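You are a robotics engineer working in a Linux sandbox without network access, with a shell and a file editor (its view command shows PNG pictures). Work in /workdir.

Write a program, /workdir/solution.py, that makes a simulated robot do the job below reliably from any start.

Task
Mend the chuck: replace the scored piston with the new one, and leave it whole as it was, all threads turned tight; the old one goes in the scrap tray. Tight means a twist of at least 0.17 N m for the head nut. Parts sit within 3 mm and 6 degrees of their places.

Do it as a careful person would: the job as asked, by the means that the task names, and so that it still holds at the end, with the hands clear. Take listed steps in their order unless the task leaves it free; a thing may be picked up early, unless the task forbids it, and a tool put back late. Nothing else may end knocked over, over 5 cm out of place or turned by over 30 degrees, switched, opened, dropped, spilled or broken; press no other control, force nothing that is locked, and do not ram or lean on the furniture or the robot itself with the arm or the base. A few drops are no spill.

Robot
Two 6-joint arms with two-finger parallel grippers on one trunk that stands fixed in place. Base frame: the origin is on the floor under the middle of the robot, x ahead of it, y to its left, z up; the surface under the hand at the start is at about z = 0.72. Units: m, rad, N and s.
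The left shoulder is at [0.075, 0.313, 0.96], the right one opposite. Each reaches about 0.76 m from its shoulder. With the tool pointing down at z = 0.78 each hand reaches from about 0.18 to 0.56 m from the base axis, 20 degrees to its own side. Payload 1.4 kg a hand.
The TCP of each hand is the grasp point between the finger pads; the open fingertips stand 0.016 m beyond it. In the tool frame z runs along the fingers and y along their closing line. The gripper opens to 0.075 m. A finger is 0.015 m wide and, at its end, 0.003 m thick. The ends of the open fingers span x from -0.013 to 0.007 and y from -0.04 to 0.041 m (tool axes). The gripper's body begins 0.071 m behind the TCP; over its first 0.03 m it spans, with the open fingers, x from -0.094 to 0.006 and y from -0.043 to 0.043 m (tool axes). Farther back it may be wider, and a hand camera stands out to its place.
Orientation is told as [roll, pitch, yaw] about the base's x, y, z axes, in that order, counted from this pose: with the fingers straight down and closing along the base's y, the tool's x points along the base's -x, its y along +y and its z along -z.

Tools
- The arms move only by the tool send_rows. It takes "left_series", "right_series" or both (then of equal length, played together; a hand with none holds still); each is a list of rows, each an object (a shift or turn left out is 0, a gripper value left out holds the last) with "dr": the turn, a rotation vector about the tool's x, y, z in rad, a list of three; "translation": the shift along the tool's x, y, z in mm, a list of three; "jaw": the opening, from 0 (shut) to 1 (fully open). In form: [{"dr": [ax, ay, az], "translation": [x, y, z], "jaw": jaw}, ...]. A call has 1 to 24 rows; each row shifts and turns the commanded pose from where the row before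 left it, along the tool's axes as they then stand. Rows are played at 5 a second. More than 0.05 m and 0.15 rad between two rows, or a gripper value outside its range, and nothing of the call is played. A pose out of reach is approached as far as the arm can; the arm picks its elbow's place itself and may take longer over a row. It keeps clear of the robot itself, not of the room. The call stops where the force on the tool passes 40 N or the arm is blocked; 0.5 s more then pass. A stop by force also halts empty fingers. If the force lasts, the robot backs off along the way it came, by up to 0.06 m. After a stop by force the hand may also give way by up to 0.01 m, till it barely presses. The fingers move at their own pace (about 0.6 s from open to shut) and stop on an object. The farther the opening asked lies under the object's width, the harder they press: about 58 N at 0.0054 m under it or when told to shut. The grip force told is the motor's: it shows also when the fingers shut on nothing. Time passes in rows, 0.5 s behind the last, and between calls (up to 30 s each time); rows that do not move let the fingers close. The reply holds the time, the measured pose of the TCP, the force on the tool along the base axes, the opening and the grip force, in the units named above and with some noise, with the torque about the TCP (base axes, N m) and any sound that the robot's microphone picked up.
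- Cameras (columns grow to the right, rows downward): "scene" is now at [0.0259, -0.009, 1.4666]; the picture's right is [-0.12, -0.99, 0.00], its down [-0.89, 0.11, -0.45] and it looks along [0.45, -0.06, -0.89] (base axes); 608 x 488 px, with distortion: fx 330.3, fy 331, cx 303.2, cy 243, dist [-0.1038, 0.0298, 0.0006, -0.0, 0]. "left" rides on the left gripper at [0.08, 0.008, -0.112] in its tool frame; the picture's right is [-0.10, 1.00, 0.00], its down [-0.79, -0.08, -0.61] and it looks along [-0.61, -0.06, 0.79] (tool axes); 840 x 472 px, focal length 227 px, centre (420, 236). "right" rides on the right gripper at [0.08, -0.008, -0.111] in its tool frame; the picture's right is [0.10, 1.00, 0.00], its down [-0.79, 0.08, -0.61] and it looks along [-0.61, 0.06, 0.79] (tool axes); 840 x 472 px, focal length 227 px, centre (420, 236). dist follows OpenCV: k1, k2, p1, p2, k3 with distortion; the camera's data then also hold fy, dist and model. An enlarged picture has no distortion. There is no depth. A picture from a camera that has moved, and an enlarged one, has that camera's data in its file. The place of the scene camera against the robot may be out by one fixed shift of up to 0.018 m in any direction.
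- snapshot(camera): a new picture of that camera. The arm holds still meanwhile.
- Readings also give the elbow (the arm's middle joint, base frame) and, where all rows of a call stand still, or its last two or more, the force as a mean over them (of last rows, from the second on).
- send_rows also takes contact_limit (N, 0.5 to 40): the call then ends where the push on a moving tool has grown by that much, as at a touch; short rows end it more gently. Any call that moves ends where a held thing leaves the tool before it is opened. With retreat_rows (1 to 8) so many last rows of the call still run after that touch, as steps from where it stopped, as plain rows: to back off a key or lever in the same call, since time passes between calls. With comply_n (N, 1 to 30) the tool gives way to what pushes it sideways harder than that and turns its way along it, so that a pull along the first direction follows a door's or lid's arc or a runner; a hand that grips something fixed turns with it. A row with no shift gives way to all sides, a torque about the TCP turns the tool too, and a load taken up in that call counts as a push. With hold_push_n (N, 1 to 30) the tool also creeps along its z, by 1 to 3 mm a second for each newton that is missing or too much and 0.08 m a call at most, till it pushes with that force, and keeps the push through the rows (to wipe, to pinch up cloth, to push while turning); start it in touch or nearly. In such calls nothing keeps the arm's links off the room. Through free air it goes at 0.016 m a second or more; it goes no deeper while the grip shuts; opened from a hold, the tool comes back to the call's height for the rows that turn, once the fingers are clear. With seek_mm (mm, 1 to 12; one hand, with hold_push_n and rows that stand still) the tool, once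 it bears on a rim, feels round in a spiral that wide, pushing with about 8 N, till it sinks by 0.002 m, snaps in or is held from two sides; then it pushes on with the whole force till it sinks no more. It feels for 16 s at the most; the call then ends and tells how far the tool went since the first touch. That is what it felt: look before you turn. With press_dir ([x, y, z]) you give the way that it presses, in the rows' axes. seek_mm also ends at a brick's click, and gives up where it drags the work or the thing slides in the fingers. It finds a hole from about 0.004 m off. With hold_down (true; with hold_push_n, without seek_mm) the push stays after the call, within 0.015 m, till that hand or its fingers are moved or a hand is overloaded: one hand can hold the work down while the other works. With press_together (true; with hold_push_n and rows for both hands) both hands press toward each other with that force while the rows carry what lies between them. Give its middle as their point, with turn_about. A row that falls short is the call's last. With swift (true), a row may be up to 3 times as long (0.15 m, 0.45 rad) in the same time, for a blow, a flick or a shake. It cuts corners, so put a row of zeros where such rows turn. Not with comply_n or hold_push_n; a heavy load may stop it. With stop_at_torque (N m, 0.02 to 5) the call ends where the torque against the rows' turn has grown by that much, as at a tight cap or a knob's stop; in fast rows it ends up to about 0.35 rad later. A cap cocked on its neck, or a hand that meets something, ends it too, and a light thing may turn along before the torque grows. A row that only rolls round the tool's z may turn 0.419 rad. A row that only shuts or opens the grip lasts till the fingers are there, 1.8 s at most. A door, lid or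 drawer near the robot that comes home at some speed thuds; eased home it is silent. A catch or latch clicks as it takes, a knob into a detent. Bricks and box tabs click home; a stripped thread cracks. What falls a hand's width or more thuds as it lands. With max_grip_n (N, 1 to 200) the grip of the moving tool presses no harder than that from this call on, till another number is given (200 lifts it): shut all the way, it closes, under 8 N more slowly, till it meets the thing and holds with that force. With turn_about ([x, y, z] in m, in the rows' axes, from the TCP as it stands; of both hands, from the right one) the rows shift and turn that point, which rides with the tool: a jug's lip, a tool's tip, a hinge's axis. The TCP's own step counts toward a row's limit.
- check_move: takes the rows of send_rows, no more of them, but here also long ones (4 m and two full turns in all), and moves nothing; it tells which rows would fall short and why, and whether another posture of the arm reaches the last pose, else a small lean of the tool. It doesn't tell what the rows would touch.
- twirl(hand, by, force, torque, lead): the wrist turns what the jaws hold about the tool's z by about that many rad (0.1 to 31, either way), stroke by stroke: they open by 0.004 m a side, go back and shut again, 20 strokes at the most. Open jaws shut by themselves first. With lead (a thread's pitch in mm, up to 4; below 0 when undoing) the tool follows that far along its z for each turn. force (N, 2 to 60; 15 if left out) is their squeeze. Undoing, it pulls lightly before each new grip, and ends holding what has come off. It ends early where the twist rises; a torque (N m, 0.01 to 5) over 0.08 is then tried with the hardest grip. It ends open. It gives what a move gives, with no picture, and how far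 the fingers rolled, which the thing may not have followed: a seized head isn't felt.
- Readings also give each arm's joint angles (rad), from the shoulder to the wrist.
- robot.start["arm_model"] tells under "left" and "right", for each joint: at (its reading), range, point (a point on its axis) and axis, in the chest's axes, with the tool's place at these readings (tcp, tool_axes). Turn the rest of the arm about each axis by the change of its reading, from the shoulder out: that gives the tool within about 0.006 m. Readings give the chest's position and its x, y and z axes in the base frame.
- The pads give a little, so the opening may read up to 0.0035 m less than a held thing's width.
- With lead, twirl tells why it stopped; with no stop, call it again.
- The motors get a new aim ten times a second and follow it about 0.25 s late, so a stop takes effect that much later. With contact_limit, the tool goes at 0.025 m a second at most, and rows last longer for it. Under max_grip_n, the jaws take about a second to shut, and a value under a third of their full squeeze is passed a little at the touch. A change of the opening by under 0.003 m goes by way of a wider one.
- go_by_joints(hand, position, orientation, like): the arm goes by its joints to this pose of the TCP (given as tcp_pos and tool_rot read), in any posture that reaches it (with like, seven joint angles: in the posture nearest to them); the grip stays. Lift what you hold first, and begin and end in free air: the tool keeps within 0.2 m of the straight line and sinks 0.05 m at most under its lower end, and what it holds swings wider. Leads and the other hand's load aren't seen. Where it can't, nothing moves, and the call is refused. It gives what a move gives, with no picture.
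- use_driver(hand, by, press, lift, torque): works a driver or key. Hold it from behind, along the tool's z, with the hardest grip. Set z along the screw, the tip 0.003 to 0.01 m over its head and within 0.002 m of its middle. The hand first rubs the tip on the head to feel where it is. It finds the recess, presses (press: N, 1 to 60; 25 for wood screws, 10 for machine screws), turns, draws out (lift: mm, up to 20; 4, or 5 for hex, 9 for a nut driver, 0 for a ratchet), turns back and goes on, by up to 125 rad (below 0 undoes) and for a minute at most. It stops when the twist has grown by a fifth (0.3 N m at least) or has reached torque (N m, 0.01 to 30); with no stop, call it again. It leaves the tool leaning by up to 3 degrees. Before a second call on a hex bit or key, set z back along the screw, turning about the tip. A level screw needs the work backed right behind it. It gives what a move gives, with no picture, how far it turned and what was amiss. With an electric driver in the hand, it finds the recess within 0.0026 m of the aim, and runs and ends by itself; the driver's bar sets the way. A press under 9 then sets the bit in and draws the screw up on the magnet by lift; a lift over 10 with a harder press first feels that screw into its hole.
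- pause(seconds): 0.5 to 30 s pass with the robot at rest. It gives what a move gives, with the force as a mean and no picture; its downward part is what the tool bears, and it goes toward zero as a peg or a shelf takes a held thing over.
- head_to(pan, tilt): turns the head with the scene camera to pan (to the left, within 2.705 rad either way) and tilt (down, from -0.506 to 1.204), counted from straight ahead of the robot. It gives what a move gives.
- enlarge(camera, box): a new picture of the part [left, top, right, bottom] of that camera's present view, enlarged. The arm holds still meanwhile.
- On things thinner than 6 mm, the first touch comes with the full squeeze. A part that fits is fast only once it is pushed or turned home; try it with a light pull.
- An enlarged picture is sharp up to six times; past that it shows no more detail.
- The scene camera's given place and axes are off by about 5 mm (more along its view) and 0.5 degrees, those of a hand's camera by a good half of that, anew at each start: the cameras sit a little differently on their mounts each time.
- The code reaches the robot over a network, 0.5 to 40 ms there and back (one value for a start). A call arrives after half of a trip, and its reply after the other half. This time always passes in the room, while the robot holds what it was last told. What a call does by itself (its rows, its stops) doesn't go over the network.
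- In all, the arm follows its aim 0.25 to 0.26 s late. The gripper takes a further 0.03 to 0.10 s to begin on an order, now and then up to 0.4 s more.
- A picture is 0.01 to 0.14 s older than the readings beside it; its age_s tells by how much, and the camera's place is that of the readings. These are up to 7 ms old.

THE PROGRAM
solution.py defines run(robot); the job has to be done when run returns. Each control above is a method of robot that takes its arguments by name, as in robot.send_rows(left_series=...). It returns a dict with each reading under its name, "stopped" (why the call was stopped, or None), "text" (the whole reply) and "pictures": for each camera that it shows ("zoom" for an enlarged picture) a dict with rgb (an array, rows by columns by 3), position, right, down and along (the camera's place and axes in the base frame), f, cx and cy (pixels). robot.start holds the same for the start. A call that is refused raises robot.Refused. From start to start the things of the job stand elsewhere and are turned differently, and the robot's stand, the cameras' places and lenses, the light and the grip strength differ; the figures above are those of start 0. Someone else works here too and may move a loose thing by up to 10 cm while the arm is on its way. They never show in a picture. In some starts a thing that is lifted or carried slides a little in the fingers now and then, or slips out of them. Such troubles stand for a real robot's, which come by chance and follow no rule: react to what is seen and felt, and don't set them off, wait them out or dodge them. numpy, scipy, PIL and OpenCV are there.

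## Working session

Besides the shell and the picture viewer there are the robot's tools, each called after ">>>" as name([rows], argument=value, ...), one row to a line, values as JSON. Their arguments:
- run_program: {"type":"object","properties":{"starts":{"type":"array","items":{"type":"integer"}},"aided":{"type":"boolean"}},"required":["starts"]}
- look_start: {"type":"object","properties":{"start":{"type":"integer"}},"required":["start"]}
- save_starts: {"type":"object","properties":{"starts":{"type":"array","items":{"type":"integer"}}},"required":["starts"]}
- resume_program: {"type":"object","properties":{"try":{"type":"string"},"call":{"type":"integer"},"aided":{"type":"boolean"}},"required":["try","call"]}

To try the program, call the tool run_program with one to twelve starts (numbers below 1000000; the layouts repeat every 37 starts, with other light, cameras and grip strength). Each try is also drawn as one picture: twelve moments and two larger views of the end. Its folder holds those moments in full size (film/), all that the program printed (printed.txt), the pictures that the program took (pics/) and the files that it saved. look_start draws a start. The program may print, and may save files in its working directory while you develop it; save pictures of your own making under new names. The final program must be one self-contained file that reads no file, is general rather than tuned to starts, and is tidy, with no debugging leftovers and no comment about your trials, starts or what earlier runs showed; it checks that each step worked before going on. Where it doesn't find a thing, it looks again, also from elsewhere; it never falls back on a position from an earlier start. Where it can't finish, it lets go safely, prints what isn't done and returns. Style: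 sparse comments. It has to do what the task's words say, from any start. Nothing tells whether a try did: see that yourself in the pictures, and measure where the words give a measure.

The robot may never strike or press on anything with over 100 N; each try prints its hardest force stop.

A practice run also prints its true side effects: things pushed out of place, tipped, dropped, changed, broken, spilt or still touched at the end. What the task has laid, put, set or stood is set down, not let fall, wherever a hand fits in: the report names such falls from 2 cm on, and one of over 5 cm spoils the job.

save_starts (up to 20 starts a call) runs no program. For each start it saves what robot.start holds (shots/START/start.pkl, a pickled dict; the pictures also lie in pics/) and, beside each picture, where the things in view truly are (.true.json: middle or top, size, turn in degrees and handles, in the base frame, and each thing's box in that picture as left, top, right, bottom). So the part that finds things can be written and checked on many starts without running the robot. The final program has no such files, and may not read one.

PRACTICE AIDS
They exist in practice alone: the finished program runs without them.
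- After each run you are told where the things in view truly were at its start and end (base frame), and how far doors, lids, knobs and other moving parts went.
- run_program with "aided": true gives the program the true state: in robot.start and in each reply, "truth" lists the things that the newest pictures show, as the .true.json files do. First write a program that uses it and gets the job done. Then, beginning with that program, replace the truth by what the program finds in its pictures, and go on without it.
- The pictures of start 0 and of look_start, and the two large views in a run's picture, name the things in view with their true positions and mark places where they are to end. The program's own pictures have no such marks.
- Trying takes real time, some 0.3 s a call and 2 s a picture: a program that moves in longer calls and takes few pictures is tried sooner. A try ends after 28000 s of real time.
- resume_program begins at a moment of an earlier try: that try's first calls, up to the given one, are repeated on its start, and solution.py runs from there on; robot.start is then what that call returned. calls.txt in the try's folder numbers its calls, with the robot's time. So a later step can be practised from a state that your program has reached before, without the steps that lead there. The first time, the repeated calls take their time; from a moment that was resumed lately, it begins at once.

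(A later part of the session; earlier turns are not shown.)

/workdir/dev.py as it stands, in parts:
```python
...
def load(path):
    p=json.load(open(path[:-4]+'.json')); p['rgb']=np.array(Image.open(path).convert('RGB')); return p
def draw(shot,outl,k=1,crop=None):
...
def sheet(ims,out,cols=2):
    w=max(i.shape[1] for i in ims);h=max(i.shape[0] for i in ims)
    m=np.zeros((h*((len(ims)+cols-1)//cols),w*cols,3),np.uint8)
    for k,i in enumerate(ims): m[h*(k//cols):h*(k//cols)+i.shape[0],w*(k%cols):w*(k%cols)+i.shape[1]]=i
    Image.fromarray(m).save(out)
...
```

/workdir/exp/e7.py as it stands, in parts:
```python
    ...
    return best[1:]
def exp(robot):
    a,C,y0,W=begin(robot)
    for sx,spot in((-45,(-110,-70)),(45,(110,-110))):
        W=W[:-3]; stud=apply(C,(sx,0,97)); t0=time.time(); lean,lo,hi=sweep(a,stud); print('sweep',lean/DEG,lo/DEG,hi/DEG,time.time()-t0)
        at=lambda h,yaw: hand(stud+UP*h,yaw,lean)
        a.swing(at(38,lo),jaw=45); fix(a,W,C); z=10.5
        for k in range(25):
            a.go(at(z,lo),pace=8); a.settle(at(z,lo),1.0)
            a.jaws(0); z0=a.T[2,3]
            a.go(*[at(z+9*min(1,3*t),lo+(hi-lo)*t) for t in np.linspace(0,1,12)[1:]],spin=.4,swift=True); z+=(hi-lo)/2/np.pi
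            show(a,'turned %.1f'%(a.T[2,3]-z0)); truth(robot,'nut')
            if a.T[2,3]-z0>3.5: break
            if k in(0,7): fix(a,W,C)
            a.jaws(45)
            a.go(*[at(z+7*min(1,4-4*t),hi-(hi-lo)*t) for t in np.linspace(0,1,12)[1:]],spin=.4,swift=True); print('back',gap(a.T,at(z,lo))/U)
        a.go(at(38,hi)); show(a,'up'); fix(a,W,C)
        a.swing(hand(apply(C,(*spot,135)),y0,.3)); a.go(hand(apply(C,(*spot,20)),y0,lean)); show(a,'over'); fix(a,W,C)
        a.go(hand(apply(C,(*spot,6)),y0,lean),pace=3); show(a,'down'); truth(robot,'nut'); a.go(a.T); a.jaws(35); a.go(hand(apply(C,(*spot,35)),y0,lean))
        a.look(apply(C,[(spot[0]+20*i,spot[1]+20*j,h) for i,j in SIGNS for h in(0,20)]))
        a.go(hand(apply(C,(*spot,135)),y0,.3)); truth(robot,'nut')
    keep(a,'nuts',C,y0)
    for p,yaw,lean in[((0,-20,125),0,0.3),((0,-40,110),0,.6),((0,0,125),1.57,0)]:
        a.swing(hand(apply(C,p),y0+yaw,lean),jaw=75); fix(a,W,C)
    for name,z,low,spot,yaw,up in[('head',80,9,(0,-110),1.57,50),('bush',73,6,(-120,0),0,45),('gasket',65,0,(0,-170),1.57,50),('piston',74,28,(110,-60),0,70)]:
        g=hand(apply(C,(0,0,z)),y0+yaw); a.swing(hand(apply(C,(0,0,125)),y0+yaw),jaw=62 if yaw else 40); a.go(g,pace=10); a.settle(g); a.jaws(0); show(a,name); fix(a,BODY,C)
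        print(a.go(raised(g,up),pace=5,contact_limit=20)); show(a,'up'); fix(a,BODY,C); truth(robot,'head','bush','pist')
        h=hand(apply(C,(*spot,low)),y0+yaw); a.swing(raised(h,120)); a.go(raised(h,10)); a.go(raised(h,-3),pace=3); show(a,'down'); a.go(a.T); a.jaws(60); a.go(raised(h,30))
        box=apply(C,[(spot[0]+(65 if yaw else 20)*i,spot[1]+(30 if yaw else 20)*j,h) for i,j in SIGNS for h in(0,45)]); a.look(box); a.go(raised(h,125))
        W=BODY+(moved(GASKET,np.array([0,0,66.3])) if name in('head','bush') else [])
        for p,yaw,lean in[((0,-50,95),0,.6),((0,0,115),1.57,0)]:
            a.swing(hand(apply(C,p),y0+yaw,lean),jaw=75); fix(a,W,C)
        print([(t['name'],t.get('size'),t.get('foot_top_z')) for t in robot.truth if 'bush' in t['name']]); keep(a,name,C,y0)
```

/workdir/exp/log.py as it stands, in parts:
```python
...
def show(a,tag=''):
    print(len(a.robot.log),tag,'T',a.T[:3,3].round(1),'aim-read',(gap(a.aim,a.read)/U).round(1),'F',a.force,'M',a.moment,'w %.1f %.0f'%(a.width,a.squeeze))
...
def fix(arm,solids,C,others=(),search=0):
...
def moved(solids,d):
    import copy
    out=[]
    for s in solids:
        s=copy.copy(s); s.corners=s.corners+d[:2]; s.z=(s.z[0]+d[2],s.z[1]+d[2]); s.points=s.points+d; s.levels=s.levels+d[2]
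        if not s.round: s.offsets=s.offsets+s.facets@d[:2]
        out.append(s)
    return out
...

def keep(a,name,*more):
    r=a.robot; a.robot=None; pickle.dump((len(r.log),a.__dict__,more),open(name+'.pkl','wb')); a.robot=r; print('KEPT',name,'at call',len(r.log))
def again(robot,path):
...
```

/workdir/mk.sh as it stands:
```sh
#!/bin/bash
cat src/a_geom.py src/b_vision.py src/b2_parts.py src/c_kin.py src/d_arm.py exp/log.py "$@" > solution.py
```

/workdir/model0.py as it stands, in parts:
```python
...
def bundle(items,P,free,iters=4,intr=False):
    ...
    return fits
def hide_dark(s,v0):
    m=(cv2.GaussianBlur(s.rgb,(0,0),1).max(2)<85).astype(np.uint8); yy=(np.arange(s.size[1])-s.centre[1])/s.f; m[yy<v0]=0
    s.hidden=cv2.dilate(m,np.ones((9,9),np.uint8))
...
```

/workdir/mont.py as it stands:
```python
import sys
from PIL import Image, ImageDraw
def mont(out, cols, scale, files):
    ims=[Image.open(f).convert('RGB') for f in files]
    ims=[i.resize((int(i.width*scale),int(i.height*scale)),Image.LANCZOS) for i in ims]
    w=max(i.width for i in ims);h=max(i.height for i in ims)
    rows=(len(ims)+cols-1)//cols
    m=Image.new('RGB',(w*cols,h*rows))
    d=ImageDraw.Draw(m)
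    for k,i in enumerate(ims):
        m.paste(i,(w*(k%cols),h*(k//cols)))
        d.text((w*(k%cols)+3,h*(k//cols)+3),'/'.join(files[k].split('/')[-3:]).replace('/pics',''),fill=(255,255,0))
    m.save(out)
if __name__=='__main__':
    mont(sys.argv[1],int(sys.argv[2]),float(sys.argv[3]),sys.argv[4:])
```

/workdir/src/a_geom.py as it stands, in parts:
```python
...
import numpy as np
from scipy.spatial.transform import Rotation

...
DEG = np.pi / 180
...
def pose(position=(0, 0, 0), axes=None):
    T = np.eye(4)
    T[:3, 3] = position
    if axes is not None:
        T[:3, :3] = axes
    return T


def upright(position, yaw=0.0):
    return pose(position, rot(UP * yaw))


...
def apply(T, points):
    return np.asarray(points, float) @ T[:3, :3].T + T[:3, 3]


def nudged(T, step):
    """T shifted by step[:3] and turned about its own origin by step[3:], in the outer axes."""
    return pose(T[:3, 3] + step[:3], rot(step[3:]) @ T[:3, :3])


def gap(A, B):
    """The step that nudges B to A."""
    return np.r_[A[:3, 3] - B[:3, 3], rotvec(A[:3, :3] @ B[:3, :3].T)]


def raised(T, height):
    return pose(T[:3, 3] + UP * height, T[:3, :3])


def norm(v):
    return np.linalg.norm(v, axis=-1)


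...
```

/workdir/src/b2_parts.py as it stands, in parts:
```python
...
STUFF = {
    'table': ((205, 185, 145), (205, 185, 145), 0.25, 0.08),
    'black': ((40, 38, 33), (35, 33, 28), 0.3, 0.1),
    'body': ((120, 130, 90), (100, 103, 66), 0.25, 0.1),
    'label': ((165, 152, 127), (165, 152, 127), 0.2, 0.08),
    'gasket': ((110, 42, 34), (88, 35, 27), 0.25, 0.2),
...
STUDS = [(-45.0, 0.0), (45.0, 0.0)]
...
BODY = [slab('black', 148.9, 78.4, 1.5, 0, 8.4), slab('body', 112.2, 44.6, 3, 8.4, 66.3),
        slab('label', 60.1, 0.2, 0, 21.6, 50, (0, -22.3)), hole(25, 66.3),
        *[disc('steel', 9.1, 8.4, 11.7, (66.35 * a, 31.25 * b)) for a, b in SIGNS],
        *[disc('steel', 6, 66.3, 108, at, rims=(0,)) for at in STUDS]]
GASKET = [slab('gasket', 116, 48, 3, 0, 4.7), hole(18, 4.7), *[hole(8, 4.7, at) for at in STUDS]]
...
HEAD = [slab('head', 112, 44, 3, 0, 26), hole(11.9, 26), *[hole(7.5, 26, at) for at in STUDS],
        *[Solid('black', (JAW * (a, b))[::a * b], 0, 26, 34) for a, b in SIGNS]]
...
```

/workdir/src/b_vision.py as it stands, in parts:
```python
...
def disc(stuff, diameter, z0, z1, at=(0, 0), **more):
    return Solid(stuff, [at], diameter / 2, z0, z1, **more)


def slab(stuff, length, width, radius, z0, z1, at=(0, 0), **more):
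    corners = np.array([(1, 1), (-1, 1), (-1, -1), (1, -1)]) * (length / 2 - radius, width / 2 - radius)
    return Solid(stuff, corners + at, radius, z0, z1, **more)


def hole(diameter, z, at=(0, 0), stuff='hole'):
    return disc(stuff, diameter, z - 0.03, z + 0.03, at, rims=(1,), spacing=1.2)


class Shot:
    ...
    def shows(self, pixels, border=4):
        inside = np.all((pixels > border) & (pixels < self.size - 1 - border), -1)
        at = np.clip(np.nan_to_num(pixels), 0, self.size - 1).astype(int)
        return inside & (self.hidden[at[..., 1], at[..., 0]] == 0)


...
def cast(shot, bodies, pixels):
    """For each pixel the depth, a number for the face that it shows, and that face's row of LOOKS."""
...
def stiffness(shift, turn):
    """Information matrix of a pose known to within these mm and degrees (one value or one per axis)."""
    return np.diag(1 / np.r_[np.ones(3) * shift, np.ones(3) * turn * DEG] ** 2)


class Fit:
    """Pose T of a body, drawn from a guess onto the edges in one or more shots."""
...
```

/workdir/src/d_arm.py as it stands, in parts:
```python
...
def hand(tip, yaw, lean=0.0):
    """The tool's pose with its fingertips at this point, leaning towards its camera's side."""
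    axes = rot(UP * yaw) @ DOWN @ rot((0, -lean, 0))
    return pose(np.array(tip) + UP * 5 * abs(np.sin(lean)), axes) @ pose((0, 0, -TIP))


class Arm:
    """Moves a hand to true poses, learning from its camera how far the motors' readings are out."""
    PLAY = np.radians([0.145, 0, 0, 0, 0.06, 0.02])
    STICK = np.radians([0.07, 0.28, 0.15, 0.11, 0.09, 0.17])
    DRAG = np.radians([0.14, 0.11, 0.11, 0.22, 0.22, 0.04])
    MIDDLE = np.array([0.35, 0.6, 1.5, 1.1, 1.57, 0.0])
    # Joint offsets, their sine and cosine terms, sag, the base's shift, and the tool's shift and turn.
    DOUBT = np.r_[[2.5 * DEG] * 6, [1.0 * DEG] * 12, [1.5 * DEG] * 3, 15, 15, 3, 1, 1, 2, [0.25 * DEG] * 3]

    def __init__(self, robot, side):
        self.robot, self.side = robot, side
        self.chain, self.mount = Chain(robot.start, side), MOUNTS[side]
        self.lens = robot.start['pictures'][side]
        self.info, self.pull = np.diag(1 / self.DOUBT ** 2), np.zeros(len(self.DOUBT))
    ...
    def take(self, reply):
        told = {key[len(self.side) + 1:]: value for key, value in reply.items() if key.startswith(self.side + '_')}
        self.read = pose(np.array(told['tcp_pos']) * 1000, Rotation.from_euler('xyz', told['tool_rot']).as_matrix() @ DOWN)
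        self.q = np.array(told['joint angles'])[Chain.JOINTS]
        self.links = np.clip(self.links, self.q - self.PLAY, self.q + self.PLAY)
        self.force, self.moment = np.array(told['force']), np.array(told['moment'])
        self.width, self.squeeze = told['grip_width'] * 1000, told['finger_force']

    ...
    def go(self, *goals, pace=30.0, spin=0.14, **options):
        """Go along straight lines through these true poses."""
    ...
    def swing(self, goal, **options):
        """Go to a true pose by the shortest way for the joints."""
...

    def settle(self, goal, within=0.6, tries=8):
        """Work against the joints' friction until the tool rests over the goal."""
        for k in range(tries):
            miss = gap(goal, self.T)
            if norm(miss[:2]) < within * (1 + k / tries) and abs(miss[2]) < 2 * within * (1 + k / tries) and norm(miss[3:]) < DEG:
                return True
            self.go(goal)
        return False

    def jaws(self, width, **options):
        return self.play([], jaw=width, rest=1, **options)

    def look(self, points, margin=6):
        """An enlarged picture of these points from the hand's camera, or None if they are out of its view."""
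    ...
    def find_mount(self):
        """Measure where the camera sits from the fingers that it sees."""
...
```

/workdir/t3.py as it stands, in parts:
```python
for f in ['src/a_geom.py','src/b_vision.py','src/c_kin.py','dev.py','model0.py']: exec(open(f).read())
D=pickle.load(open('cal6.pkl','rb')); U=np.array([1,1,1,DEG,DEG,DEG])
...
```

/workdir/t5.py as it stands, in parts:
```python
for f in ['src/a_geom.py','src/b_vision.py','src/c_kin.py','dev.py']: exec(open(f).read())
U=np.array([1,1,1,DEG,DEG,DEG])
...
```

>>> run_program(starts=[0,6,9,22], aided=true)

```text
start 0: the program crashed; ended at 237 s after 167 calls; force stops 0; side effects: none; picture: runs/012_start0/film.png
truly, at the start (base frame, m): new piston middle [0.276, -0.257, 0.742], turned -57.0 degrees; head gasket middle [0.435, 0.178, 0.788], turned -90.0 degrees; jaw head middle [0.435, 0.178, 0.808], turned -90.0 degrees; head nut middle [0.435, 0.223, 0.826], turned -90.0 degrees; head nut middle [0.435, 0.133, 0.826], turned -90.0 degrees; scrap tray top [0.453, -0.068, 0.724], turned 18.0 degrees; scrap tray middle [0.453, -0.068, 0.732], turned 18.0 degrees; blue piston tray middle [0.365, -0.272, 0.725], turned -90.0 degrees; spray bottle middle [0.55, 0.6, 1.035], turned -20.0 degrees; sponge middle [0.47, 0.77, 0.916]; leaflet middle [0.661, -0.014, 0.853], turned -91.0 degrees
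truly, at the end (base frame, m): new piston middle [0.276, -0.257, 0.742], turned -57.0 degrees; head gasket middle [0.435, 0.178, 0.788], turned -90.0 degrees; jaw head middle [0.435, 0.178, 0.808], turned -90.0 degrees; head nut middle [0.367, 0.288, 0.729], turned 24.0 degrees; head nut middle [0.331, 0.07, 0.729], turned 35.0 degrees; scrap tray top [0.453, -0.068, 0.724], turned 18.0 degrees; scrap tray middle [0.453, -0.068, 0.732], turned 18.0 degrees; blue piston tray middle [0.365, -0.272, 0.725], turned -90.0 degrees; leaflet middle [0.661, -0.014, 0.853], turned -91.0 degrees
Traceback (most recent call last):
  File "solution.py", line 661, in run
    try: exp(s)
         ~~~^^^
  File "solution.py", line 721, in exp
    keep(a,'nuts',C,y0)
    ~~~~^^^^^^^^^^^^^^^
  File "solution.py", line 684, in keep
    r=a.robot; a.robot=None; pickle.dump((len(r.log),a.__dict__,more),open(name+'.pkl','wb')); a.robot=r; print('KEPT',name,'at call',len(r.log))
                             ~~~~~~~~~~~^^^^^^^^^^^^^^^^^^^^^^^^^^^^^^^^^^^^^^^^^^^^^^^^^^^^^
_pickle.PicklingError: Can't pickle <class '<run_path>.Chain'>: import of module '<run_path>' failed

start 6: the program crashed; ended at 224 s after 169 calls; force stops 0; side effects: none; picture: runs/012_start6/film.png
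truly, at the start (base frame, m): new piston middle [0.361, -0.088, 0.742], turned -23.0 degrees; head gasket middle [0.485, 0.228, 0.788], turned -90.0 degrees; jaw head middle [0.485, 0.228, 0.808], turned -90.0 degrees; head nut middle [0.485, 0.273, 0.826], turned -90.0 degrees; head nut middle [0.485, 0.183, 0.826], turned -90.0 degrees; scrap tray top [0.565, -0.222, 0.724], turned -90.0 degrees; blue piston tray middle [0.415, -0.222, 0.725], turned -90.0 degrees; spray bottle trigger middle [0.566, 0.662, 1.125], turned to -0.0 degrees (shut 0.0, open 20.0); spray bottle middle [0.6, 0.65, 1.035], turned -20.0 degrees; scrap tray middle [0.565, -0.222, 0.732], turned -90.0 degrees; sponge middle [0.52, 0.82, 0.916]
truly, at the end (base frame, m): new piston middle [0.361, -0.088, 0.742], turned -23.0 degrees; head gasket middle [0.485, 0.228, 0.788], turned -90.0 degrees; jaw head middle [0.485, 0.228, 0.808], turned -90.0 degrees; head nut middle [0.415, 0.338, 0.729], turned 15.0 degrees; head nut middle [0.37, 0.121, 0.729], turned 32.0 degrees; scrap tray top [0.565, -0.222, 0.724], turned -90.0 degrees; blue piston tray middle [0.415, -0.222, 0.725], turned -90.0 degrees; leaflet middle [0.755, 0.171, 0.853], turned -77.0 degrees; scrap tray middle [0.565, -0.222, 0.732], turned -90.0 degrees
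truly, parts that move: spray bottle trigger turns from 0 (shut) to 20 (open) degrees: -0 at the start, -0 to -0 on the way, -0 at the end
Traceback (most recent call last):
  File "solution.py", line 661, in run
    try: exp(s)
         ~~~^^^
  File "solution.py", line 721, in exp
    keep(a,'nuts',C,y0)
    ~~~~^^^^^^^^^^^^^^^
  File "solution.py", line 684, in keep
    r=a.robot; a.robot=None; pickle.dump((len(r.log),a.__dict__,more),open(name+'.pkl','wb')); a.robot=r; print('KEPT',name,'at call',len(r.log))
                             ~~~~~~~~~~~^^^^^^^^^^^^^^^^^^^^^^^^^^^^^^^^^^^^^^^^^^^^^^^^^^^^^
_pickle.PicklingError: Can't pickle <class '<run_path>.Chain'>: import of module '<run_path>' failed

start 9: the program crashed; ended at 223 s after 167 calls; force stops 0; side effects: none; picture: runs/012_start9/film.png
truly, at the start (base frame, m): new piston middle [0.527, -0.155, 0.742], turned 167.0 degrees; head gasket middle [0.485, 0.128, 0.788], turned -90.0 degrees; jaw head middle [0.485, 0.128, 0.808], turned -90.0 degrees; head nut middle [0.485, 0.173, 0.826], turned -90.0 degrees; head nut middle [0.485, 0.083, 0.826], turned -90.0 degrees; scrap tray top [0.493, -0.031, 0.724], turned -71.0 degrees; scrap tray middle [0.493, -0.031, 0.732], turned -71.0 degrees; blue piston tray middle [0.415, -0.322, 0.725], turned -90.0 degrees; spray bottle middle [0.6, 0.55, 1.035], turned -20.0 degrees; spray bottle trigger middle [0.566, 0.562, 1.125], turned to -0.0 degrees (shut 0.0, open 20.0)
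truly, at the end (base frame, m): new piston middle [0.527, -0.155, 0.742], turned 167.0 degrees; head gasket middle [0.485, 0.128, 0.788], turned -90.0 degrees; jaw head middle [0.485, 0.128, 0.808], turned -90.0 degrees; head nut middle [0.417, 0.238, 0.729], turned 13.0 degrees; head nut middle [0.376, 0.02, 0.729], turned -97.0 degrees; scrap tray top [0.493, -0.031, 0.724], turned -71.0 degrees; scrap tray middle [0.493, -0.031, 0.732], turned -71.0 degrees; blue piston tray middle [0.415, -0.322, 0.725], turned -90.0 degrees; leaflet middle [0.728, -0.021, 0.853], turned -76.0 degrees
truly, parts that move: spray bottle trigger turns from 0 (shut) to 20 (open) degrees: -0 at the start, -0 to -0 on the way, -0 at the end
Traceback (most recent call last):
  File "solution.py", line 661, in run
    try: exp(s)
         ~~~^^^
  File "solution.py", line 721, in exp
    keep(a,'nuts',C,y0)
    ~~~~^^^^^^^^^^^^^^^
  File "solution.py", line 684, in keep
    r=a.robot; a.robot=None; pickle.dump((len(r.log),a.__dict__,more),open(name+'.pkl','wb')); a.robot=r; print('KEPT',name,'at call',len(r.log))
                             ~~~~~~~~~~~^^^^^^^^^^^^^^^^^^^^^^^^^^^^^^^^^^^^^^^^^^^^^^^^^^^^^
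_pickle.PicklingError: Can't pickle <class '<run_path>.Chain'>: import of module '<run_path>' failed

start 22: the program crashed; ended at 230 s after 170 calls; force stops 0; side effects: none; picture: runs/012_start22/film.png
truly, at the start (base frame, m): new piston middle [0.348, -0.226, 0.746], turned 155.0 degrees; head gasket middle [0.435, 0.228, 0.788], turned -90.0 degrees; jaw head middle [0.435, 0.228, 0.808], turned -90.0 degrees; head nut middle [0.435, 0.273, 0.826], turned -90.0 degrees; head nut middle [0.435, 0.183, 0.826], turned -90.0 degrees; scrap tray top [0.337, -0.046, 0.724], turned -89.0 degrees; scrap tray middle [0.337, -0.046, 0.732], turned -89.0 degrees; spray bottle trigger middle [0.516, 0.662, 1.125], turned to -0.0 degrees (shut 0.0, open 20.0); blue piston tray middle [0.38, -0.255, 0.725], turned -72.0 degrees; spray bottle middle [0.55, 0.65, 1.035], turned -20.0 degrees; sponge middle [0.47, 0.82, 0.916]
truly, at the end (base frame, m): new piston middle [0.348, -0.226, 0.746], turned 155.0 degrees; head gasket middle [0.435, 0.228, 0.788], turned -90.0 degrees; jaw head middle [0.435, 0.228, 0.808], turned -90.0 degrees; head nut middle [0.362, 0.337, 0.729], turned -53.0 degrees; head nut middle [0.327, 0.121, 0.729], turned -43.0 degrees; scrap tray top [0.337, -0.046, 0.724], turned -89.0 degrees; scrap tray middle [0.337, -0.046, 0.732], turned -89.0 degrees; blue piston tray middle [0.38, -0.255, 0.725], turned -72.0 degrees; leaflet middle [0.68, 0.108, 0.853], turned -86.0 degrees
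truly, parts that move: spray bottle trigger turns from 0 (shut) to 20 (open) degrees: -0 at the start, -0 to -0 on the way, -0 at the end
Traceback (most recent call last):
  File "solution.py", line 661, in run
    try: exp(s)
         ~~~^^^
  File "solution.py", line 721, in exp
    keep(a,'nuts',C,y0)
    ~~~~^^^^^^^^^^^^^^^
  File "solution.py", line 684, in keep
    r=a.robot; a.robot=None; pickle.dump((len(r.log),a.__dict__,more),open(name+'.pkl','wb')); a.robot=r; print('KEPT',name,'at call',len(r.log))
                             ~~~~~~~~~~~^^^^^^^^^^^^^^^^^^^^^^^^^^^^^^^^^^^^^^^^^^^^^^^^^^^^^
_pickle.PicklingError: Can't pickle <class '<run_path>.Chain'>: import of module '<run_path>' failed
```

```bash
cd /workdir; for s in 0 6 9 22; do echo == $s; grep -E "sweep|KEPT|#" runs/012_start$s/out.txt; grep turned runs/012_start$s/out.txt | awk '{printf "%s ",$3}'; echo; done; grep back runs/012_start0/out.txt | head -4;  grep -A100 "KEPT nuts" runs/012_start0/out.txt | cut -c1-200
```

```text
== 0
sweep 0.0 -130.63277178592188 107.36722821407811 0.2347886562347412
sweep 0.0 -143.0304991661054 94.96950083389463 0.3342611789703369
1.1 0.7 0.9 1.3 1.1 0.7 1.2 1.3 1.4 7.1 1.3 -0.0 0.9 1.1 0.7 0.6 0.9 0.8 0.7 9.6 
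== 6
sweep 0.0 -122.63422922080612 115.36577077919388 0.259566068649292
sweep 0.0 -134.38846783275898 103.61153216724101 0.22229361534118652
2.4 1.9 0.9 1.3 1.6 1.7 1.2 1.8 1.3 8.8 1.6 1.8 1.2 1.7 1.6 1.6 1.2 1.8 1.5 6.6 
== 9
sweep 0.0 -128.6287027781302 109.37129722186981 0.2564430236816406
sweep 12.0 -132.0430868060085 91.95691319399151 0.513566255569458
0.8 0.5 1.2 0.4 1.1 1.1 0.7 1.5 0.5 8.8 1.2 0.8 0.3 0.3 0.5 1.0 0.2 1.2 -0.3 9.4 
== 22
sweep 0.0 -116.1170955886801 114.8829044113199 0.2753455638885498
sweep 0.0 -129.32357869914338 101.67642130085662 0.24378609657287598
0.5 1.1 0.9 0.8 1.3 1.3 1.2 1.4 0.0 7.8 0.7 0.7 0.8 0.4 1.1 0.4 1.3 0.5 1.2 7.0 
back [-0.14  0.3  -0.65  0.08 -0.11 -0.15]
back [ 0.5   2.1  -1.55  0.09  0.    0.24]
back [ 0.5   2.41 -1.16 -0.08 -0.05  0.02]
back [ 1.49  1.53 -0.83  0.3   0.06  0.25]
```

```bash
cd /workdir && python3 - <<'E'
s=open('src/d_arm.py').read()
a=s.index('    def settle('); b=s.index('    def jaws(self')
s=s[:a]+'''    def settle(self, goal, within=0.6, tries=8, pace=10.0):
        """In free air, work against friction and load until the tool rests at the goal."""
        for k in range(tries + 1):
            miss, limit = gap(self.T, goal), within * (1 + k / tries)
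            if k:
                size = np.r_[miss[:3] / 3, miss[3:] / (0.8 * DEG)] ** 2
                self.aim = nudged(self.aim, np.clip(miss * (0.15 + 0.7 * size / (1 + size)), -self.TRIM, self.TRIM))
            if norm(miss[:2]) < limit and abs(miss[2]) < 0.5 + limit and norm(miss[3:]) < 1.5 * limit * DEG:
                return True
            if k < tries:
                self.go(goal, pace=pace)
        return False

'''+s[b:]
s=s.replace("    MIDDLE =","    TRIM = np.r_[[4.0] * 3, [1.5 * DEG] * 3]\n    MIDDLE =")
open('src/d_arm.py','w').write(s)
s=open('exp/log.py').read()
s=s[:s.index('\ndef keep(')]
s=s.replace("    try: exp(s)\n","    try: exp(s)\n    except Exception:\n        import traceback; print('CRASH',traceback.format_exc())\n")
s+='''
import sys,types,io
def _mod():
    m=types.ModuleType('sol'); sys.modules['sol']=m
    for k,v in list(globals().items()):
        if isinstance(v,type) and v.__module__ in('<run_path>','sol','__main__'): v.__module__='sol'; setattr(m,k,v)
def keep(a,name,*more):
    _mod(); r=a.robot; p=pickle.Pickler(open(name+'.pkl','wb')); 
    class P(pickle.Pickler):
        def persistent_id(s,o): return 'robot' if o is r else None
    with open(name+'.pkl','wb') as f: P(f).dump((len(r.log),a,more))
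    print('KEPT',name,'at call',len(r.log))
def again(robot,path):
    _mod()
    class P(pickle.Unpickler):
        def persistent_load(s,o): return robot
    n,a,more=P(open('/workdir/runs/'+path+'.pkl','rb')).load(); robot.log=[None]*n
    return (a,*more)
'''
open('exp/log.py','w').write(s)
s=open('exp/e7.py').read()
s='''def exp(robot):
    a=Arm(robot,'left') if 'arm_model' in robot.start else None
    st=pickle.load(open('/workdir/shots/6/start.pkl','rb')); now=robot.start; robot.start=st; a=Arm(robot,'left'); a.take(now); a.aim=a.read
    C=upright((485,228,720),-np.pi/2); y0=0
    a.swing(hand(apply(C,(0,-130,180)),y0)); a.find_mount()
    W=BODY+moved(GASKET,np.array([0,0,66.3]))+moved(HEAD,np.array([0,0,71]))
    for k,(p,yaw) in enumerate([((0,-60,140),0),((0,-20,140),.8),((0,-20,140),-.7)]):
        a.swing(hand(apply(C,p),y0+yaw)); fix(a,W,C,search=25 if k==0 else 8)
    a.settle(raised(a.T,-5),.4)
'''+s[s.index("    keep(a,'nuts'"):]
s=s.replace("(110,-60)","(120,0)").replace("a.go(raised(h,10))","a.go(raised(h,15)); show(a,'over'); a.settle(raised(h,10),1)")
open('exp/e8.py','w').write(s)
E
./mk.sh exp/e8.py
```

```text
(no output)
```

>>> resume_program(try="012_start6", call=169, aided=true)

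```text
start 6: the program ran to its end; ended at 224 s after 0 calls; force stops 0; side effects: none; picture: runs/013_start6/film.png
truly, at the start (base frame, m): new piston middle [0.361, -0.088, 0.742], turned -23.0 degrees; head gasket middle [0.485, 0.228, 0.788], turned -90.0 degrees; jaw head middle [0.485, 0.228, 0.808], turned -90.0 degrees; head nut middle [0.485, 0.273, 0.826], turned -90.0 degrees; head nut middle [0.485, 0.183, 0.826], turned -90.0 degrees; scrap tray top [0.565, -0.222, 0.724], turned -90.0 degrees; blue piston tray middle [0.415, -0.222, 0.725], turned -90.0 degrees; spray bottle trigger middle [0.566, 0.662, 1.125], turned to -0.0 degrees (shut 0.0, open 20.0); spray bottle middle [0.6, 0.65, 1.035], turned -20.0 degrees; scrap tray middle [0.565, -0.222, 0.732], turned -90.0 degrees; sponge middle [0.52, 0.82, 0.916]
truly, at the end (base frame, m): new piston middle [0.361, -0.088, 0.742], turned -23.0 degrees; head gasket middle [0.485, 0.228, 0.788], turned -90.0 degrees; jaw head middle [0.485, 0.228, 0.808], turned -90.0 degrees; head nut middle [0.415, 0.338, 0.729], turned 15.0 degrees; head nut middle [0.37, 0.121, 0.729], turned 32.0 degrees; scrap tray top [0.565, -0.222, 0.724], turned -90.0 degrees; blue piston tray middle [0.415, -0.222, 0.725], turned -90.0 degrees; leaflet middle [0.755, 0.171, 0.853], turned -77.0 degrees; scrap tray middle [0.565, -0.222, 0.732], turned -90.0 degrees
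truly, parts that move: spray bottle trigger turns from 0 (shut) to 20 (open) degrees: -0 at the start, -0 to -0 on the way, -0 at the end
```

```bash
cd /workdir; ls runs | tail -1; cat runs/013*/out.txt | sed "s/('head nut'[^)]*),* *//g" | cut -c1-220
```

```text
013_start6
CRASH Traceback (most recent call last):
  File "solution.py", line 666, in run
    try: exp(s)
         ~~~^^^
  File "solution.py", line 708, in exp
    a=Arm(robot,'left') if 'arm_model' in robot.start else None
      ~~~^^^^^^^^^^^^^^
  File "solution.py", line 468, in __init__
    self.lens = robot.start['pictures'][side]
                ~~~~~~~~~~~~~~~~~~~~~~~^^^^^^
KeyError: 'left'
```

```bash
cd /workdir && sed -i "/if 'arm_model' in robot.start else None/d" exp/e8.py && ./mk.sh exp/e8.py
```

```text
(no output)
```

>>> resume_program(try="012_start6", call=169, aided=true)

```text
start 6: the program ran to its end; ended at 348 s after 117 calls; force stops 0; side effects: none; picture: runs/014_start6/film.png
truly, at the start (base frame, m): new piston middle [0.361, -0.088, 0.742], turned -23.0 degrees; head gasket middle [0.485, 0.228, 0.788], turned -90.0 degrees; jaw head middle [0.485, 0.228, 0.808], turned -90.0 degrees; head nut middle [0.485, 0.273, 0.826], turned -90.0 degrees; head nut middle [0.485, 0.183, 0.826], turned -90.0 degrees; scrap tray top [0.565, -0.222, 0.724], turned -90.0 degrees; blue piston tray middle [0.415, -0.222, 0.725], turned -90.0 degrees; spray bottle trigger middle [0.566, 0.662, 1.125], turned to -0.0 degrees (shut 0.0, open 20.0); spray bottle middle [0.6, 0.65, 1.035], turned -20.0 degrees; scrap tray middle [0.565, -0.222, 0.732], turned -90.0 degrees; sponge middle [0.52, 0.82, 0.916]
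truly, at the end (base frame, m): new piston middle [0.361, -0.088, 0.742], turned -23.0 degrees; head gasket middle [0.314, 0.228, 0.723], turned -90.0 degrees; guide bush middle [0.487, 0.347, 0.727], turned -90.0 degrees; jaw head middle [0.37, 0.229, 0.737], turned -90.0 degrees; head nut middle [0.415, 0.338, 0.729], turned 15.0 degrees; head nut middle [0.37, 0.121, 0.729], turned 32.0 degrees; scored piston middle [0.487, 0.108, 0.742], turned -91.0 degrees; scrap tray top [0.565, -0.222, 0.724], turned -90.0 degrees; leaflet middle [0.755, 0.171, 0.853], turned -77.0 degrees; blue piston tray middle [0.415, -0.222, 0.725], turned -90.0 degrees; scrap tray middle [0.565, -0.222, 0.732], turned -90.0 degrees
truly, parts that move: spray bottle trigger turns from 0 (shut) to 20 (open) degrees: -0 at the start, -0 to -0 on the way, -0 at the end
```

```bash
cd /workdir; ls runs | tail -1; cat runs/014*/out.txt | sed "s/('head nut'[^)]*),* *//g;s/('new pis[^)]*),* *//g" | cut -c1-220; ls runs/014*/pics/*.png | xargs -n1 basename | tr '\n' ' '
```

```text
014_start6
  fix 0.74 721 [ 0.21  1.93  1.34  2.57  1.87 -0.38]
  fix 0.74 804 [-0.2  -0.19 -0.8  -0.19  0.19 -0.1 ]
  fix 0.71 778 [-0.18  0.01  0.24  0.07  0.11 -0.09]
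KEPT nuts at call 18
  fix 0.37 717 [-3.47  2.21 -2.69 -0.06 -1.91  0.02]
  fix 0.24 731 [-4.35  2.55  1.45 -1.12 -1.05 -0.88]
  fix 0.75 472 [ 0.08  0.36 -0.6   0.02 -0.17  0.05]
27 head T [485.7 227.7 815. ] aim-read [-1.7  0.9 -2.8  0.   0.6 -0.1] F [-0.4  0.   2. ] M [ 0.1   0.03 -0.01] w 44.1 52
  fix 0.43 428 [-0.7  -0.12 -0.82  0.49  0.06  0.02]
None
29 up T [479.6 229.1 858.1] aim-read [ 5.8 -1.3 12.2 -0.6 -1.9 -0.3] F [-9.9  0.3 -4. ] M [-0.12 -0.07 -0.08] w 44.1 52
  fix 0.34 466 [ 0.18  1.2  -1.79 -0.37  0.01 -0.16]
   TRUTH [('head gasket', [0.485, 0.228, 0.789], -90.0, 0), ('jaw head', [0.48, 0.229, 0.85], -90.0, 2), ('blue piston tray', [0.415, -0.222, 0.725], -90.0, 0)]
32 over T [370.2 230.2 754.5] aim-read [ 2.7 -2.4  3.2 -1.  -0.8 -0.3] F [-0.9  0.9 -1.5] M [-0.03  0.03  0.  ] w 44.1 52
39 down T [373.4 228.2 744.6] aim-read [ 0.3 -0.3 -5.1  0.   0.1 -0.2] F [-0.3  1.   3.2] M [ 0.06  0.03 -0.06] w 44.1 52
  fix 0.24 655 [-0.68  0.16  1.16 -0.25  0.46 -0.12]
  fix 0.66 487 [-0.05 -0.1  -0.1   0.09  0.13  0.02]
[('guide bush', [0.026, 0.026, 0.015], [0.787, 0.802])]
KEPT head at call 48
55 bush T [485.8 227.9 809. ] aim-read [-1.8  0.7 -2.9  0.1  0.4 -0.1] F [-0.7  0.4  0.6] M [-0.05  0.06 -0.03] w 24.7 52
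  fix 0.59 614 [ 0.57 -0.09  1.05 -0.06  0.37 -0.07]
None
57 up T [486.  227.8 851.4] aim-read [-0.4  0.1  6.5  0.1 -0.6  0.2] F [ 0.1  0.2 -1.8] M [-0.03 -0.02 -0.01] w 24.7 52
  fix 0.54 643 [ 0.72  0.09 -0.32  0.01  0.01  0.01]
   TRUTH [('head gasket', [0.485, 0.227, 0.789], -90.0, 0), ('guide bush', [0.485, 0.228, 0.835], -90.0, 0), ('jaw head', [0.37, 0.229, 0.737], -90.0, 0), ('scored piston', [0.485, 0.228, 0.788], -91.0, 0), ('blue piston
60 over T [485.6 348.9 754.6] aim-read [-2.2 -1.7 -1.5  0.   0.4 -0.3] F [ 1.7 -0.1  0.8] M [-0.05  0.09 -0.03] w 24.7 52
62 down T [487.3 348.3 743. ] aim-read [-3.7 -0.4 -7.4 -0.1  0.6  0.1] F [1.6 0.2 2.6] M [-0.06  0.02 -0.03] w 24.7 52
  fix 0.22 637 [ 2.64 -3.31 -2.12  0.94  0.04  0.13]
  fix 0.66 481 [ 0.54  0.83 -0.45 -0.33 -0.01  0.04]
[('guide bush', [0.026, 0.026, 0.015], [0.72, 0.735])]
KEPT bush at call 71
78 gasket T [485.3 227.  800.9] aim-read [ 0.1  2.2  1.3  0.3 -0.2  0.1] F [-1.6 -0.3 -0.5] M [-0.01 -0.03  0.04] w 46.7 53
  fix 0.40 407 [-0.78 -0.59 -1.07  0.16 -0.06 -0.12]
None
80 up T [485.  227.9 849.9] aim-read [ 1.1  2.2  4.8  0.3 -0.6  0. ] F [-0.2  0.3 -2.5] M [-0.02 -0.02  0.01] w 46.7 52
  fix 0.31 452 [-0.41 -1.82 -1.48  0.4   0.34 -0.1 ]
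   TRUTH [('head gasket', [0.484, 0.227, 0.837], -90.0, 1), ('jaw head', [0.37, 0.229, 0.737], -90.0, 0), ('blue piston tray', [0.415, -0.222, 0.725], -90.0, 0)]
83 over T [316.8 227.7 750.4] aim-read [-3.9 -0.1 -1.5 -0.1  0.6  0.1] F [-0.3 -0.4  3.4] M [0.01 0.1  0.  ] w 46.7 51
85 down T [315.6 227.7 736.8] aim-read [-2.4  0.1 -5.9  0.2  0.2  0.1] F [-3.8 -0.4 11.8] M [ 0.12 -0.13  0.15] w 46.7 52
  fix 0.44 620 [-1.16 -0.26 -0.94  0.24  1.06 -0.26]
  fix 0.69 470 [-0.57 -0.35  0.4   0.26 -0.05  0.02]
[('guide bush', [0.026, 0.026, 0.015], [0.72, 0.735])]
KEPT gasket at call 94
101 piston T [484.9 227.8 810. ] aim-read [ 0.6  0.7  1.  -0.1 -0.2  0.1] F [ 3.2 -1.4 -0.3] M [-0.04  0.   -0.03] w 8.4 52
  fix 0.69 604 [-0.3   0.19  0.34 -0.16  0.2   0.09]
None
103 up T [485.4 227.2 879.7] aim-read [-0.2  0.2  4.3  0.  -0.6 -0.2] F [-1.5  0.  -1.5] M [ 0.   -0.04  0.01] w 8.4 52
  fix 0.72 653 [-0.01  0.03  0.27  0.05 -0.17 -0.1 ]
   TRUTH [('head gasket', [0.314, 0.228, 0.723], -90.0, 0), ('guide bush', [0.487, 0.347, 0.727], -90.0, 0), ('jaw head', [0.37, 0.229, 0.737], -90.0, 0), ('scored piston', [0.486, 0.227, 0.857], -91.0, 0), ('blue piston
106 over T [484.3 107.9 778.3] aim-read [-0.   1.9 -3.6  0.5  0.4 -0.1] F [ 8.  -4.   0.5] M [0.   0.11 0.01] w 8.4 52
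108 down T [484.8 107.8 763. ] aim-read [-0.8  0.4 -5.7  0.5  0.4 -0.2] F [-5.2  2.6  0.9] M [ 0.   -0.06 -0.01] w 8.4 52
  fix 0.69 620 [-1.84  0.55 -1.63 -0.06  0.7  -0.06]
  fix 0.71 470 [-0.11 -0.65  0.28  0.33 -0.18 -0.1 ]
[('guide bush', [0.026, 0.026, 0.015], [0.72, 0.735])]
KEPT piston at call 117
204_zoom.png 206_zoom.png 208_zoom.png 210_zoom.png 212_zoom.png 222_zoom.png 224_zoom.png 226_zoom.png 231_zoom.png 233_zoom.png 247_zoom.png 250_zoom.png 252_zoom.png 261_zoom.png 263_zoom.png 271_zoom.png 275_zoom.png 277_zoom.png 285_zoom.png 287_zoom.png 296_zoom.png 299_zoom.png 301_zoom.png 310_zoom.png 312_zoom.png 320_zoom.png 324_zoom.png 326_zoom.png 
```

```bash
cd /workdir && python3 mont.py pics/a.png 4 0.5 runs/014_start6/pics/{224,231,233,247,250,252,263,271,275,287,296,299,312,320,324,326}_zoom.png; python3 -c "
from PIL import Image; print(Image.open('pics/a.png').size)"
```

```text
(1680, 944)
```

View /workdir/pics/a.png

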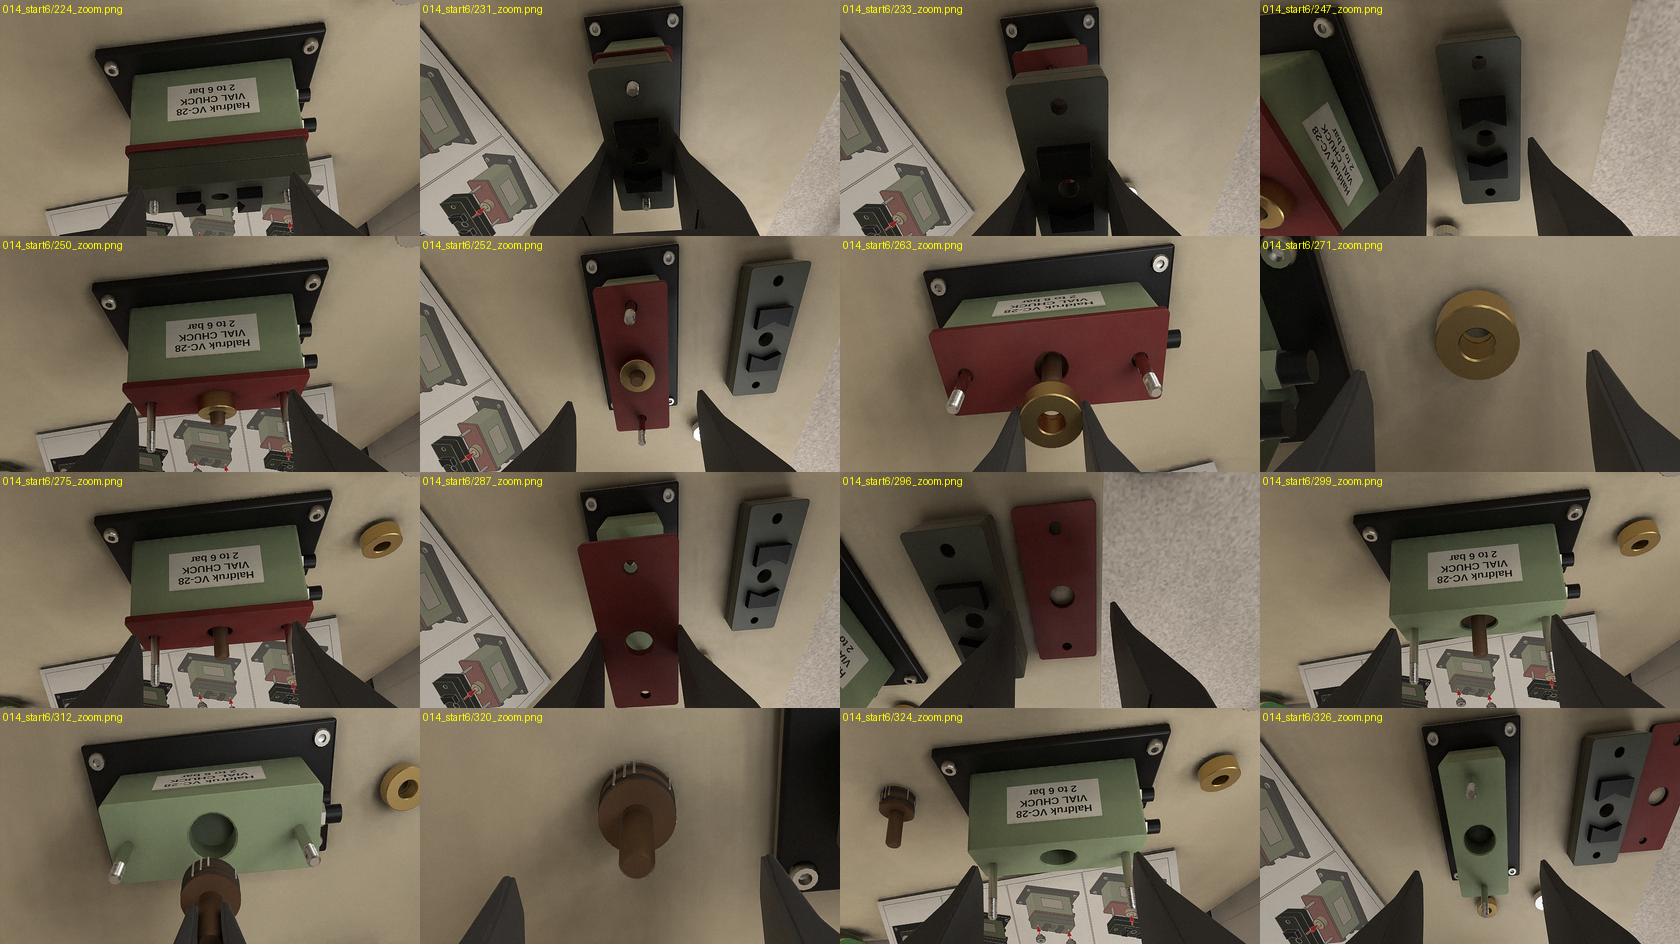

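```bash
cd /workdir && cat > t7.py <<'E'
for f in ['src/a_geom.py','src/b_vision.py','src/b2_parts.py','src/c_kin.py','src/d_arm.py','exp/log.py','dev.py']: exec(open(f).read())
m=open('model0.py').read(); exec(m[m.index('from scipy.spatial'):m.index('def hide_dark')])
class R: pass
a,C,y0=again(R(),'014_start6/piston')
L=pickle.load(open('runs/014_start6/log.pkl','rb')); names=sorted(glob.glob('runs/014_start6/pics/*_zoom.png')); S={}; k=0
for l in L:
    if l[1]=='enlarge':
        p=load(names[k])
        class Rb:
            def enlarge(s,**kw): return {'pictures':{'zoom':p}}
        a.robot=Rb(); S[int(names[k][-12:-9])]=a.look(apply(a.T,[(0,-20,0),(20,20,0)])); k+=1
    else: a.take(l[3])
pickle.dump(({k:v.__dict__ for k,v in S.items()},C),open('s14.pkl','wb'))
P=dict(bore=25,sd=6,sz=105,st=5,gh=16,gs=8,gz=5,gr=3,hs=7.5,hh=11.9,bd=26,bh=11,b0=4,b1=15,pz=16,pr=10,pt=7.2,pc=42.5,r0=3.5,r1=6,r2=10,r3=12.5,bz=66.3,sx=45)
def body(P): return [BODY[0],slab('body',112.2,44.6,3,8.4,P['bz']),BODY[2],hole(P['bore'],P['bz']),*BODY[4:8],*[disc('steel',P['sd'],92,P['sz'],(x*P['sx'],0),rims=(1,)) for x in(-1,1)]]
def gasket(P): return [slab('gasket',116,48,P['gr'],0,P['gz']),hole(P['gh'],P['gz']),*[hole(P['gs'],P['gz'],at) for at in STUDS]]
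def head(P): return [HEAD[0],hole(P['hh'],26),*[hole(P['hs'],26,at) for at in STUDS],*HEAD[4:]]
def bush(P): return [disc('brass',P['bd'],P['b0'],P['b1']),hole(P['bh'],P['b1'])]
def pist(P): return [disc('rust',24,0,P['pz']),disc('rust',P['pr'],P['pz'],P['pc'],rims=(0,)),disc('rust',P['pt'],P['pc'],44,rims=(1,))]
ims=[]
for bld,free,lst in [(body,['bore','sd','sz','bz','sx'],[(n,C) for n in(299,301,310,312,324,326)]),
    (gasket,['gh','gs','gz'],[(296,upright((314,228,720),-np.pi/2))]+[(n,C@pose((0,0,66.3))) for n in(275,277,263)]),
    (head,['hh','hs'],[(247,upright((370,229,720),-np.pi/2)),(252,upright((370,229,720),-np.pi/2)),(226,C@pose((0,0,71))),(231,C@pose((0,0,71)))]),
    (bush,['bh','b0'],[(n,upright((487,347,720))) for n in(271,275,299)]),
    (pist,['pz','pr','pt'],[(n,upright((487,108,720))) for n in(320,324)])]:
    items=[]
    for n,T in lst:
        f=Fit([S[n]],bld(P),T,stiffness(8,2),search=10,slack=3); f=Fit([S[n]],bld(P),f.T,stiffness(8,2),slack=2); items.append([S[n],bld,f.T,0])
    fits=bundle(items,P,free,iters=3)
    ims+=[draw(i[0],f.outlines) for i,f in list(zip(items,fits))[:1] if bld is not body]+([draw(items[3][0],fits[3].outlines),draw(items[4][0],fits[4].outlines)] if bld is body else [])
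    col={}
    for i,f in zip(items,fits):
        s=i[0]; px=np.mgrid[0:s.size[0]:3,0:s.size[1]:3].reshape(2,-1).T; px=px[s.shows(px)]; d,face,look=cast(s,[(bld(P),f.T)],px)
        print('   ',{list(STUFF)[l//2]+'TS'[l%2]:np.median(s.rgb[px[look==l,1],px[look==l,0]],0).astype(int).tolist() for l in set(look)})
sheet(ims,'pics/a.png',2)
E
python3 t7.py | grep -v rms
```

```text
bore=25.44(0.05) sd=5.64(0.04) sz=104.44(0.07) bz=65.82(0.04) sx=45.17(0.03)
    {'tableT': [140, 126, 103], 'blackT': [17, 16, 13], 'blackS': [18, 16, 12], 'bodyT': [103, 109, 83], 'bodyS': [74, 78, 56], 'labelT': [118, 118, 98], 'labelS': [131, 124, 112], 'steelT': [127, 115, 100], 'steelS': [83, 76, 63], 'holeT': [44, 33, 21], 'holeS': [74, 74, 55]}
    {'tableT': [124, 112, 91], 'blackT': [19, 18, 16], 'blackS': [17, 13, 10], 'bodyT': [84, 90, 67], 'bodyS': [71, 70, 48], 'steelT': [106, 98, 86], 'steelS': [100, 91, 77], 'holeT': [45, 33, 22]}
    {'tableT': [135, 120, 98], 'blackT': [24, 23, 22], 'blackS': [21, 19, 16], 'bodyT': [98, 107, 81], 'bodyS': [84, 89, 65], 'labelT': [98, 97, 77], 'labelS': [139, 133, 119], 'steelT': [124, 113, 97], 'steelS': [102, 93, 82], 'holeT': [55, 41, 28]}
    {'tableT': [129, 115, 93], 'blackT': [26, 26, 25], 'blackS': [19, 17, 15], 'bodyT': [110, 120, 91], 'bodyS': [85, 89, 66], 'labelT': [83, 83, 62], 'labelS': [137, 131, 118], 'steelT': [122, 110, 97], 'steelS': [107, 99, 89], 'holeT': [50, 55, 42], 'holeS': [86, 92, 73]}
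    {'tableT': [145, 131, 107], 'blackT': [18, 18, 14], 'blackS': [19, 17, 13], 'bodyT': [113, 120, 91], 'bodyS': [78, 82, 59], 'labelT': [130, 126, 108], 'labelS': [136, 129, 116], 'steelT': [133, 121, 106], 'steelS': [104, 95, 82], 'holeT': [47, 53, 38]}
    {'tableT': [121, 110, 89], 'blackT': [18, 17, 15], 'blackS': [16, 13, 7], 'bodyT': [85, 91, 68], 'bodyS': [67, 67, 46], 'steelT': [105, 97, 85], 'steelS': [96, 88, 77], 'holeT': [21, 23, 14]}
gh=17.27(0.07) gs=7.58(0.08) gz=4.32(0.08)
    {'tableT': [124, 114, 98], 'gasketT': [57, 27, 25], 'holeT': [34, 24, 18], 'gasketS': [42, 25, 20]}
    {'tableT': [123, 112, 91], 'gasketT': [76, 33, 29], 'gasketS': [59, 22, 19], 'holeT': [41, 22, 15], 'holeS': [50, 24, 22]}
    {'tableT': [123, 111, 91], 'gasketT': [66, 31, 29], 'holeT': [26, 11, 7], 'gasketS': [58, 34, 27]}
    {'tableT': [135, 121, 98], 'gasketT': [91, 43, 40], 'gasketS': [76, 32, 28], 'holeT': [45, 21, 16], 'holeS': [39, 11, 8]}
hh=12.03(0.08) hs=7.43(0.07)
    {'tableT': [111, 100, 82], 'blackT': [12, 12, 10], 'blackS': [5, 5, 3], 'headT': [42, 41, 35], 'headS': [56, 49, 37], 'holeT': [18, 16, 10]}
    {'tableT': [132, 119, 97], 'blackT': [48, 48, 48], 'blackS': [6, 5, 4], 'headT': [68, 69, 64], 'headS': [41, 37, 27], 'holeT': [10, 8, 5]}
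    {'tableT': [141, 129, 106], 'blackT': [16, 15, 14], 'blackS': [5, 5, 3], 'headT': [40, 40, 32], 'headS': [63, 56, 44], 'holeT': [25, 18, 12], 'holeS': [12, 11, 5]}
    {'tableT': [143, 130, 107], 'blackT': [9, 8, 7], 'blackS': [4, 4, 3], 'headT': [36, 35, 28], 'headS': [59, 53, 40], 'holeT': [15, 12, 9], 'holeS': [16, 14, 10]}
bh=11.04(0.08) b0=4.57(0.11)
    {'tableT': [118, 106, 87], 'brassS': [114, 89, 51], 'holeT': [73, 55, 28], 'brassT': [80, 64, 37]}
    {'tableT': [120, 108, 88], 'brassS': [116, 89, 45], 'holeT': [35, 21, 5], 'brassT': [120, 94, 55]}
    {'tableT': [124, 115, 92], 'brassS': [118, 90, 46], 'holeT': [35, 21, 4], 'brassT': [121, 96, 56]}
pz=15.36(0.10) pr=9.92(0.05) pt=7.64(0.11)
    {'tableT': [123, 110, 90], 'rustT': [65, 47, 33], 'rustS': [56, 40, 26]}
    {'tableT': [126, 117, 94], 'rustT': [57, 40, 26], 'rustS': [47, 32, 21]}
```

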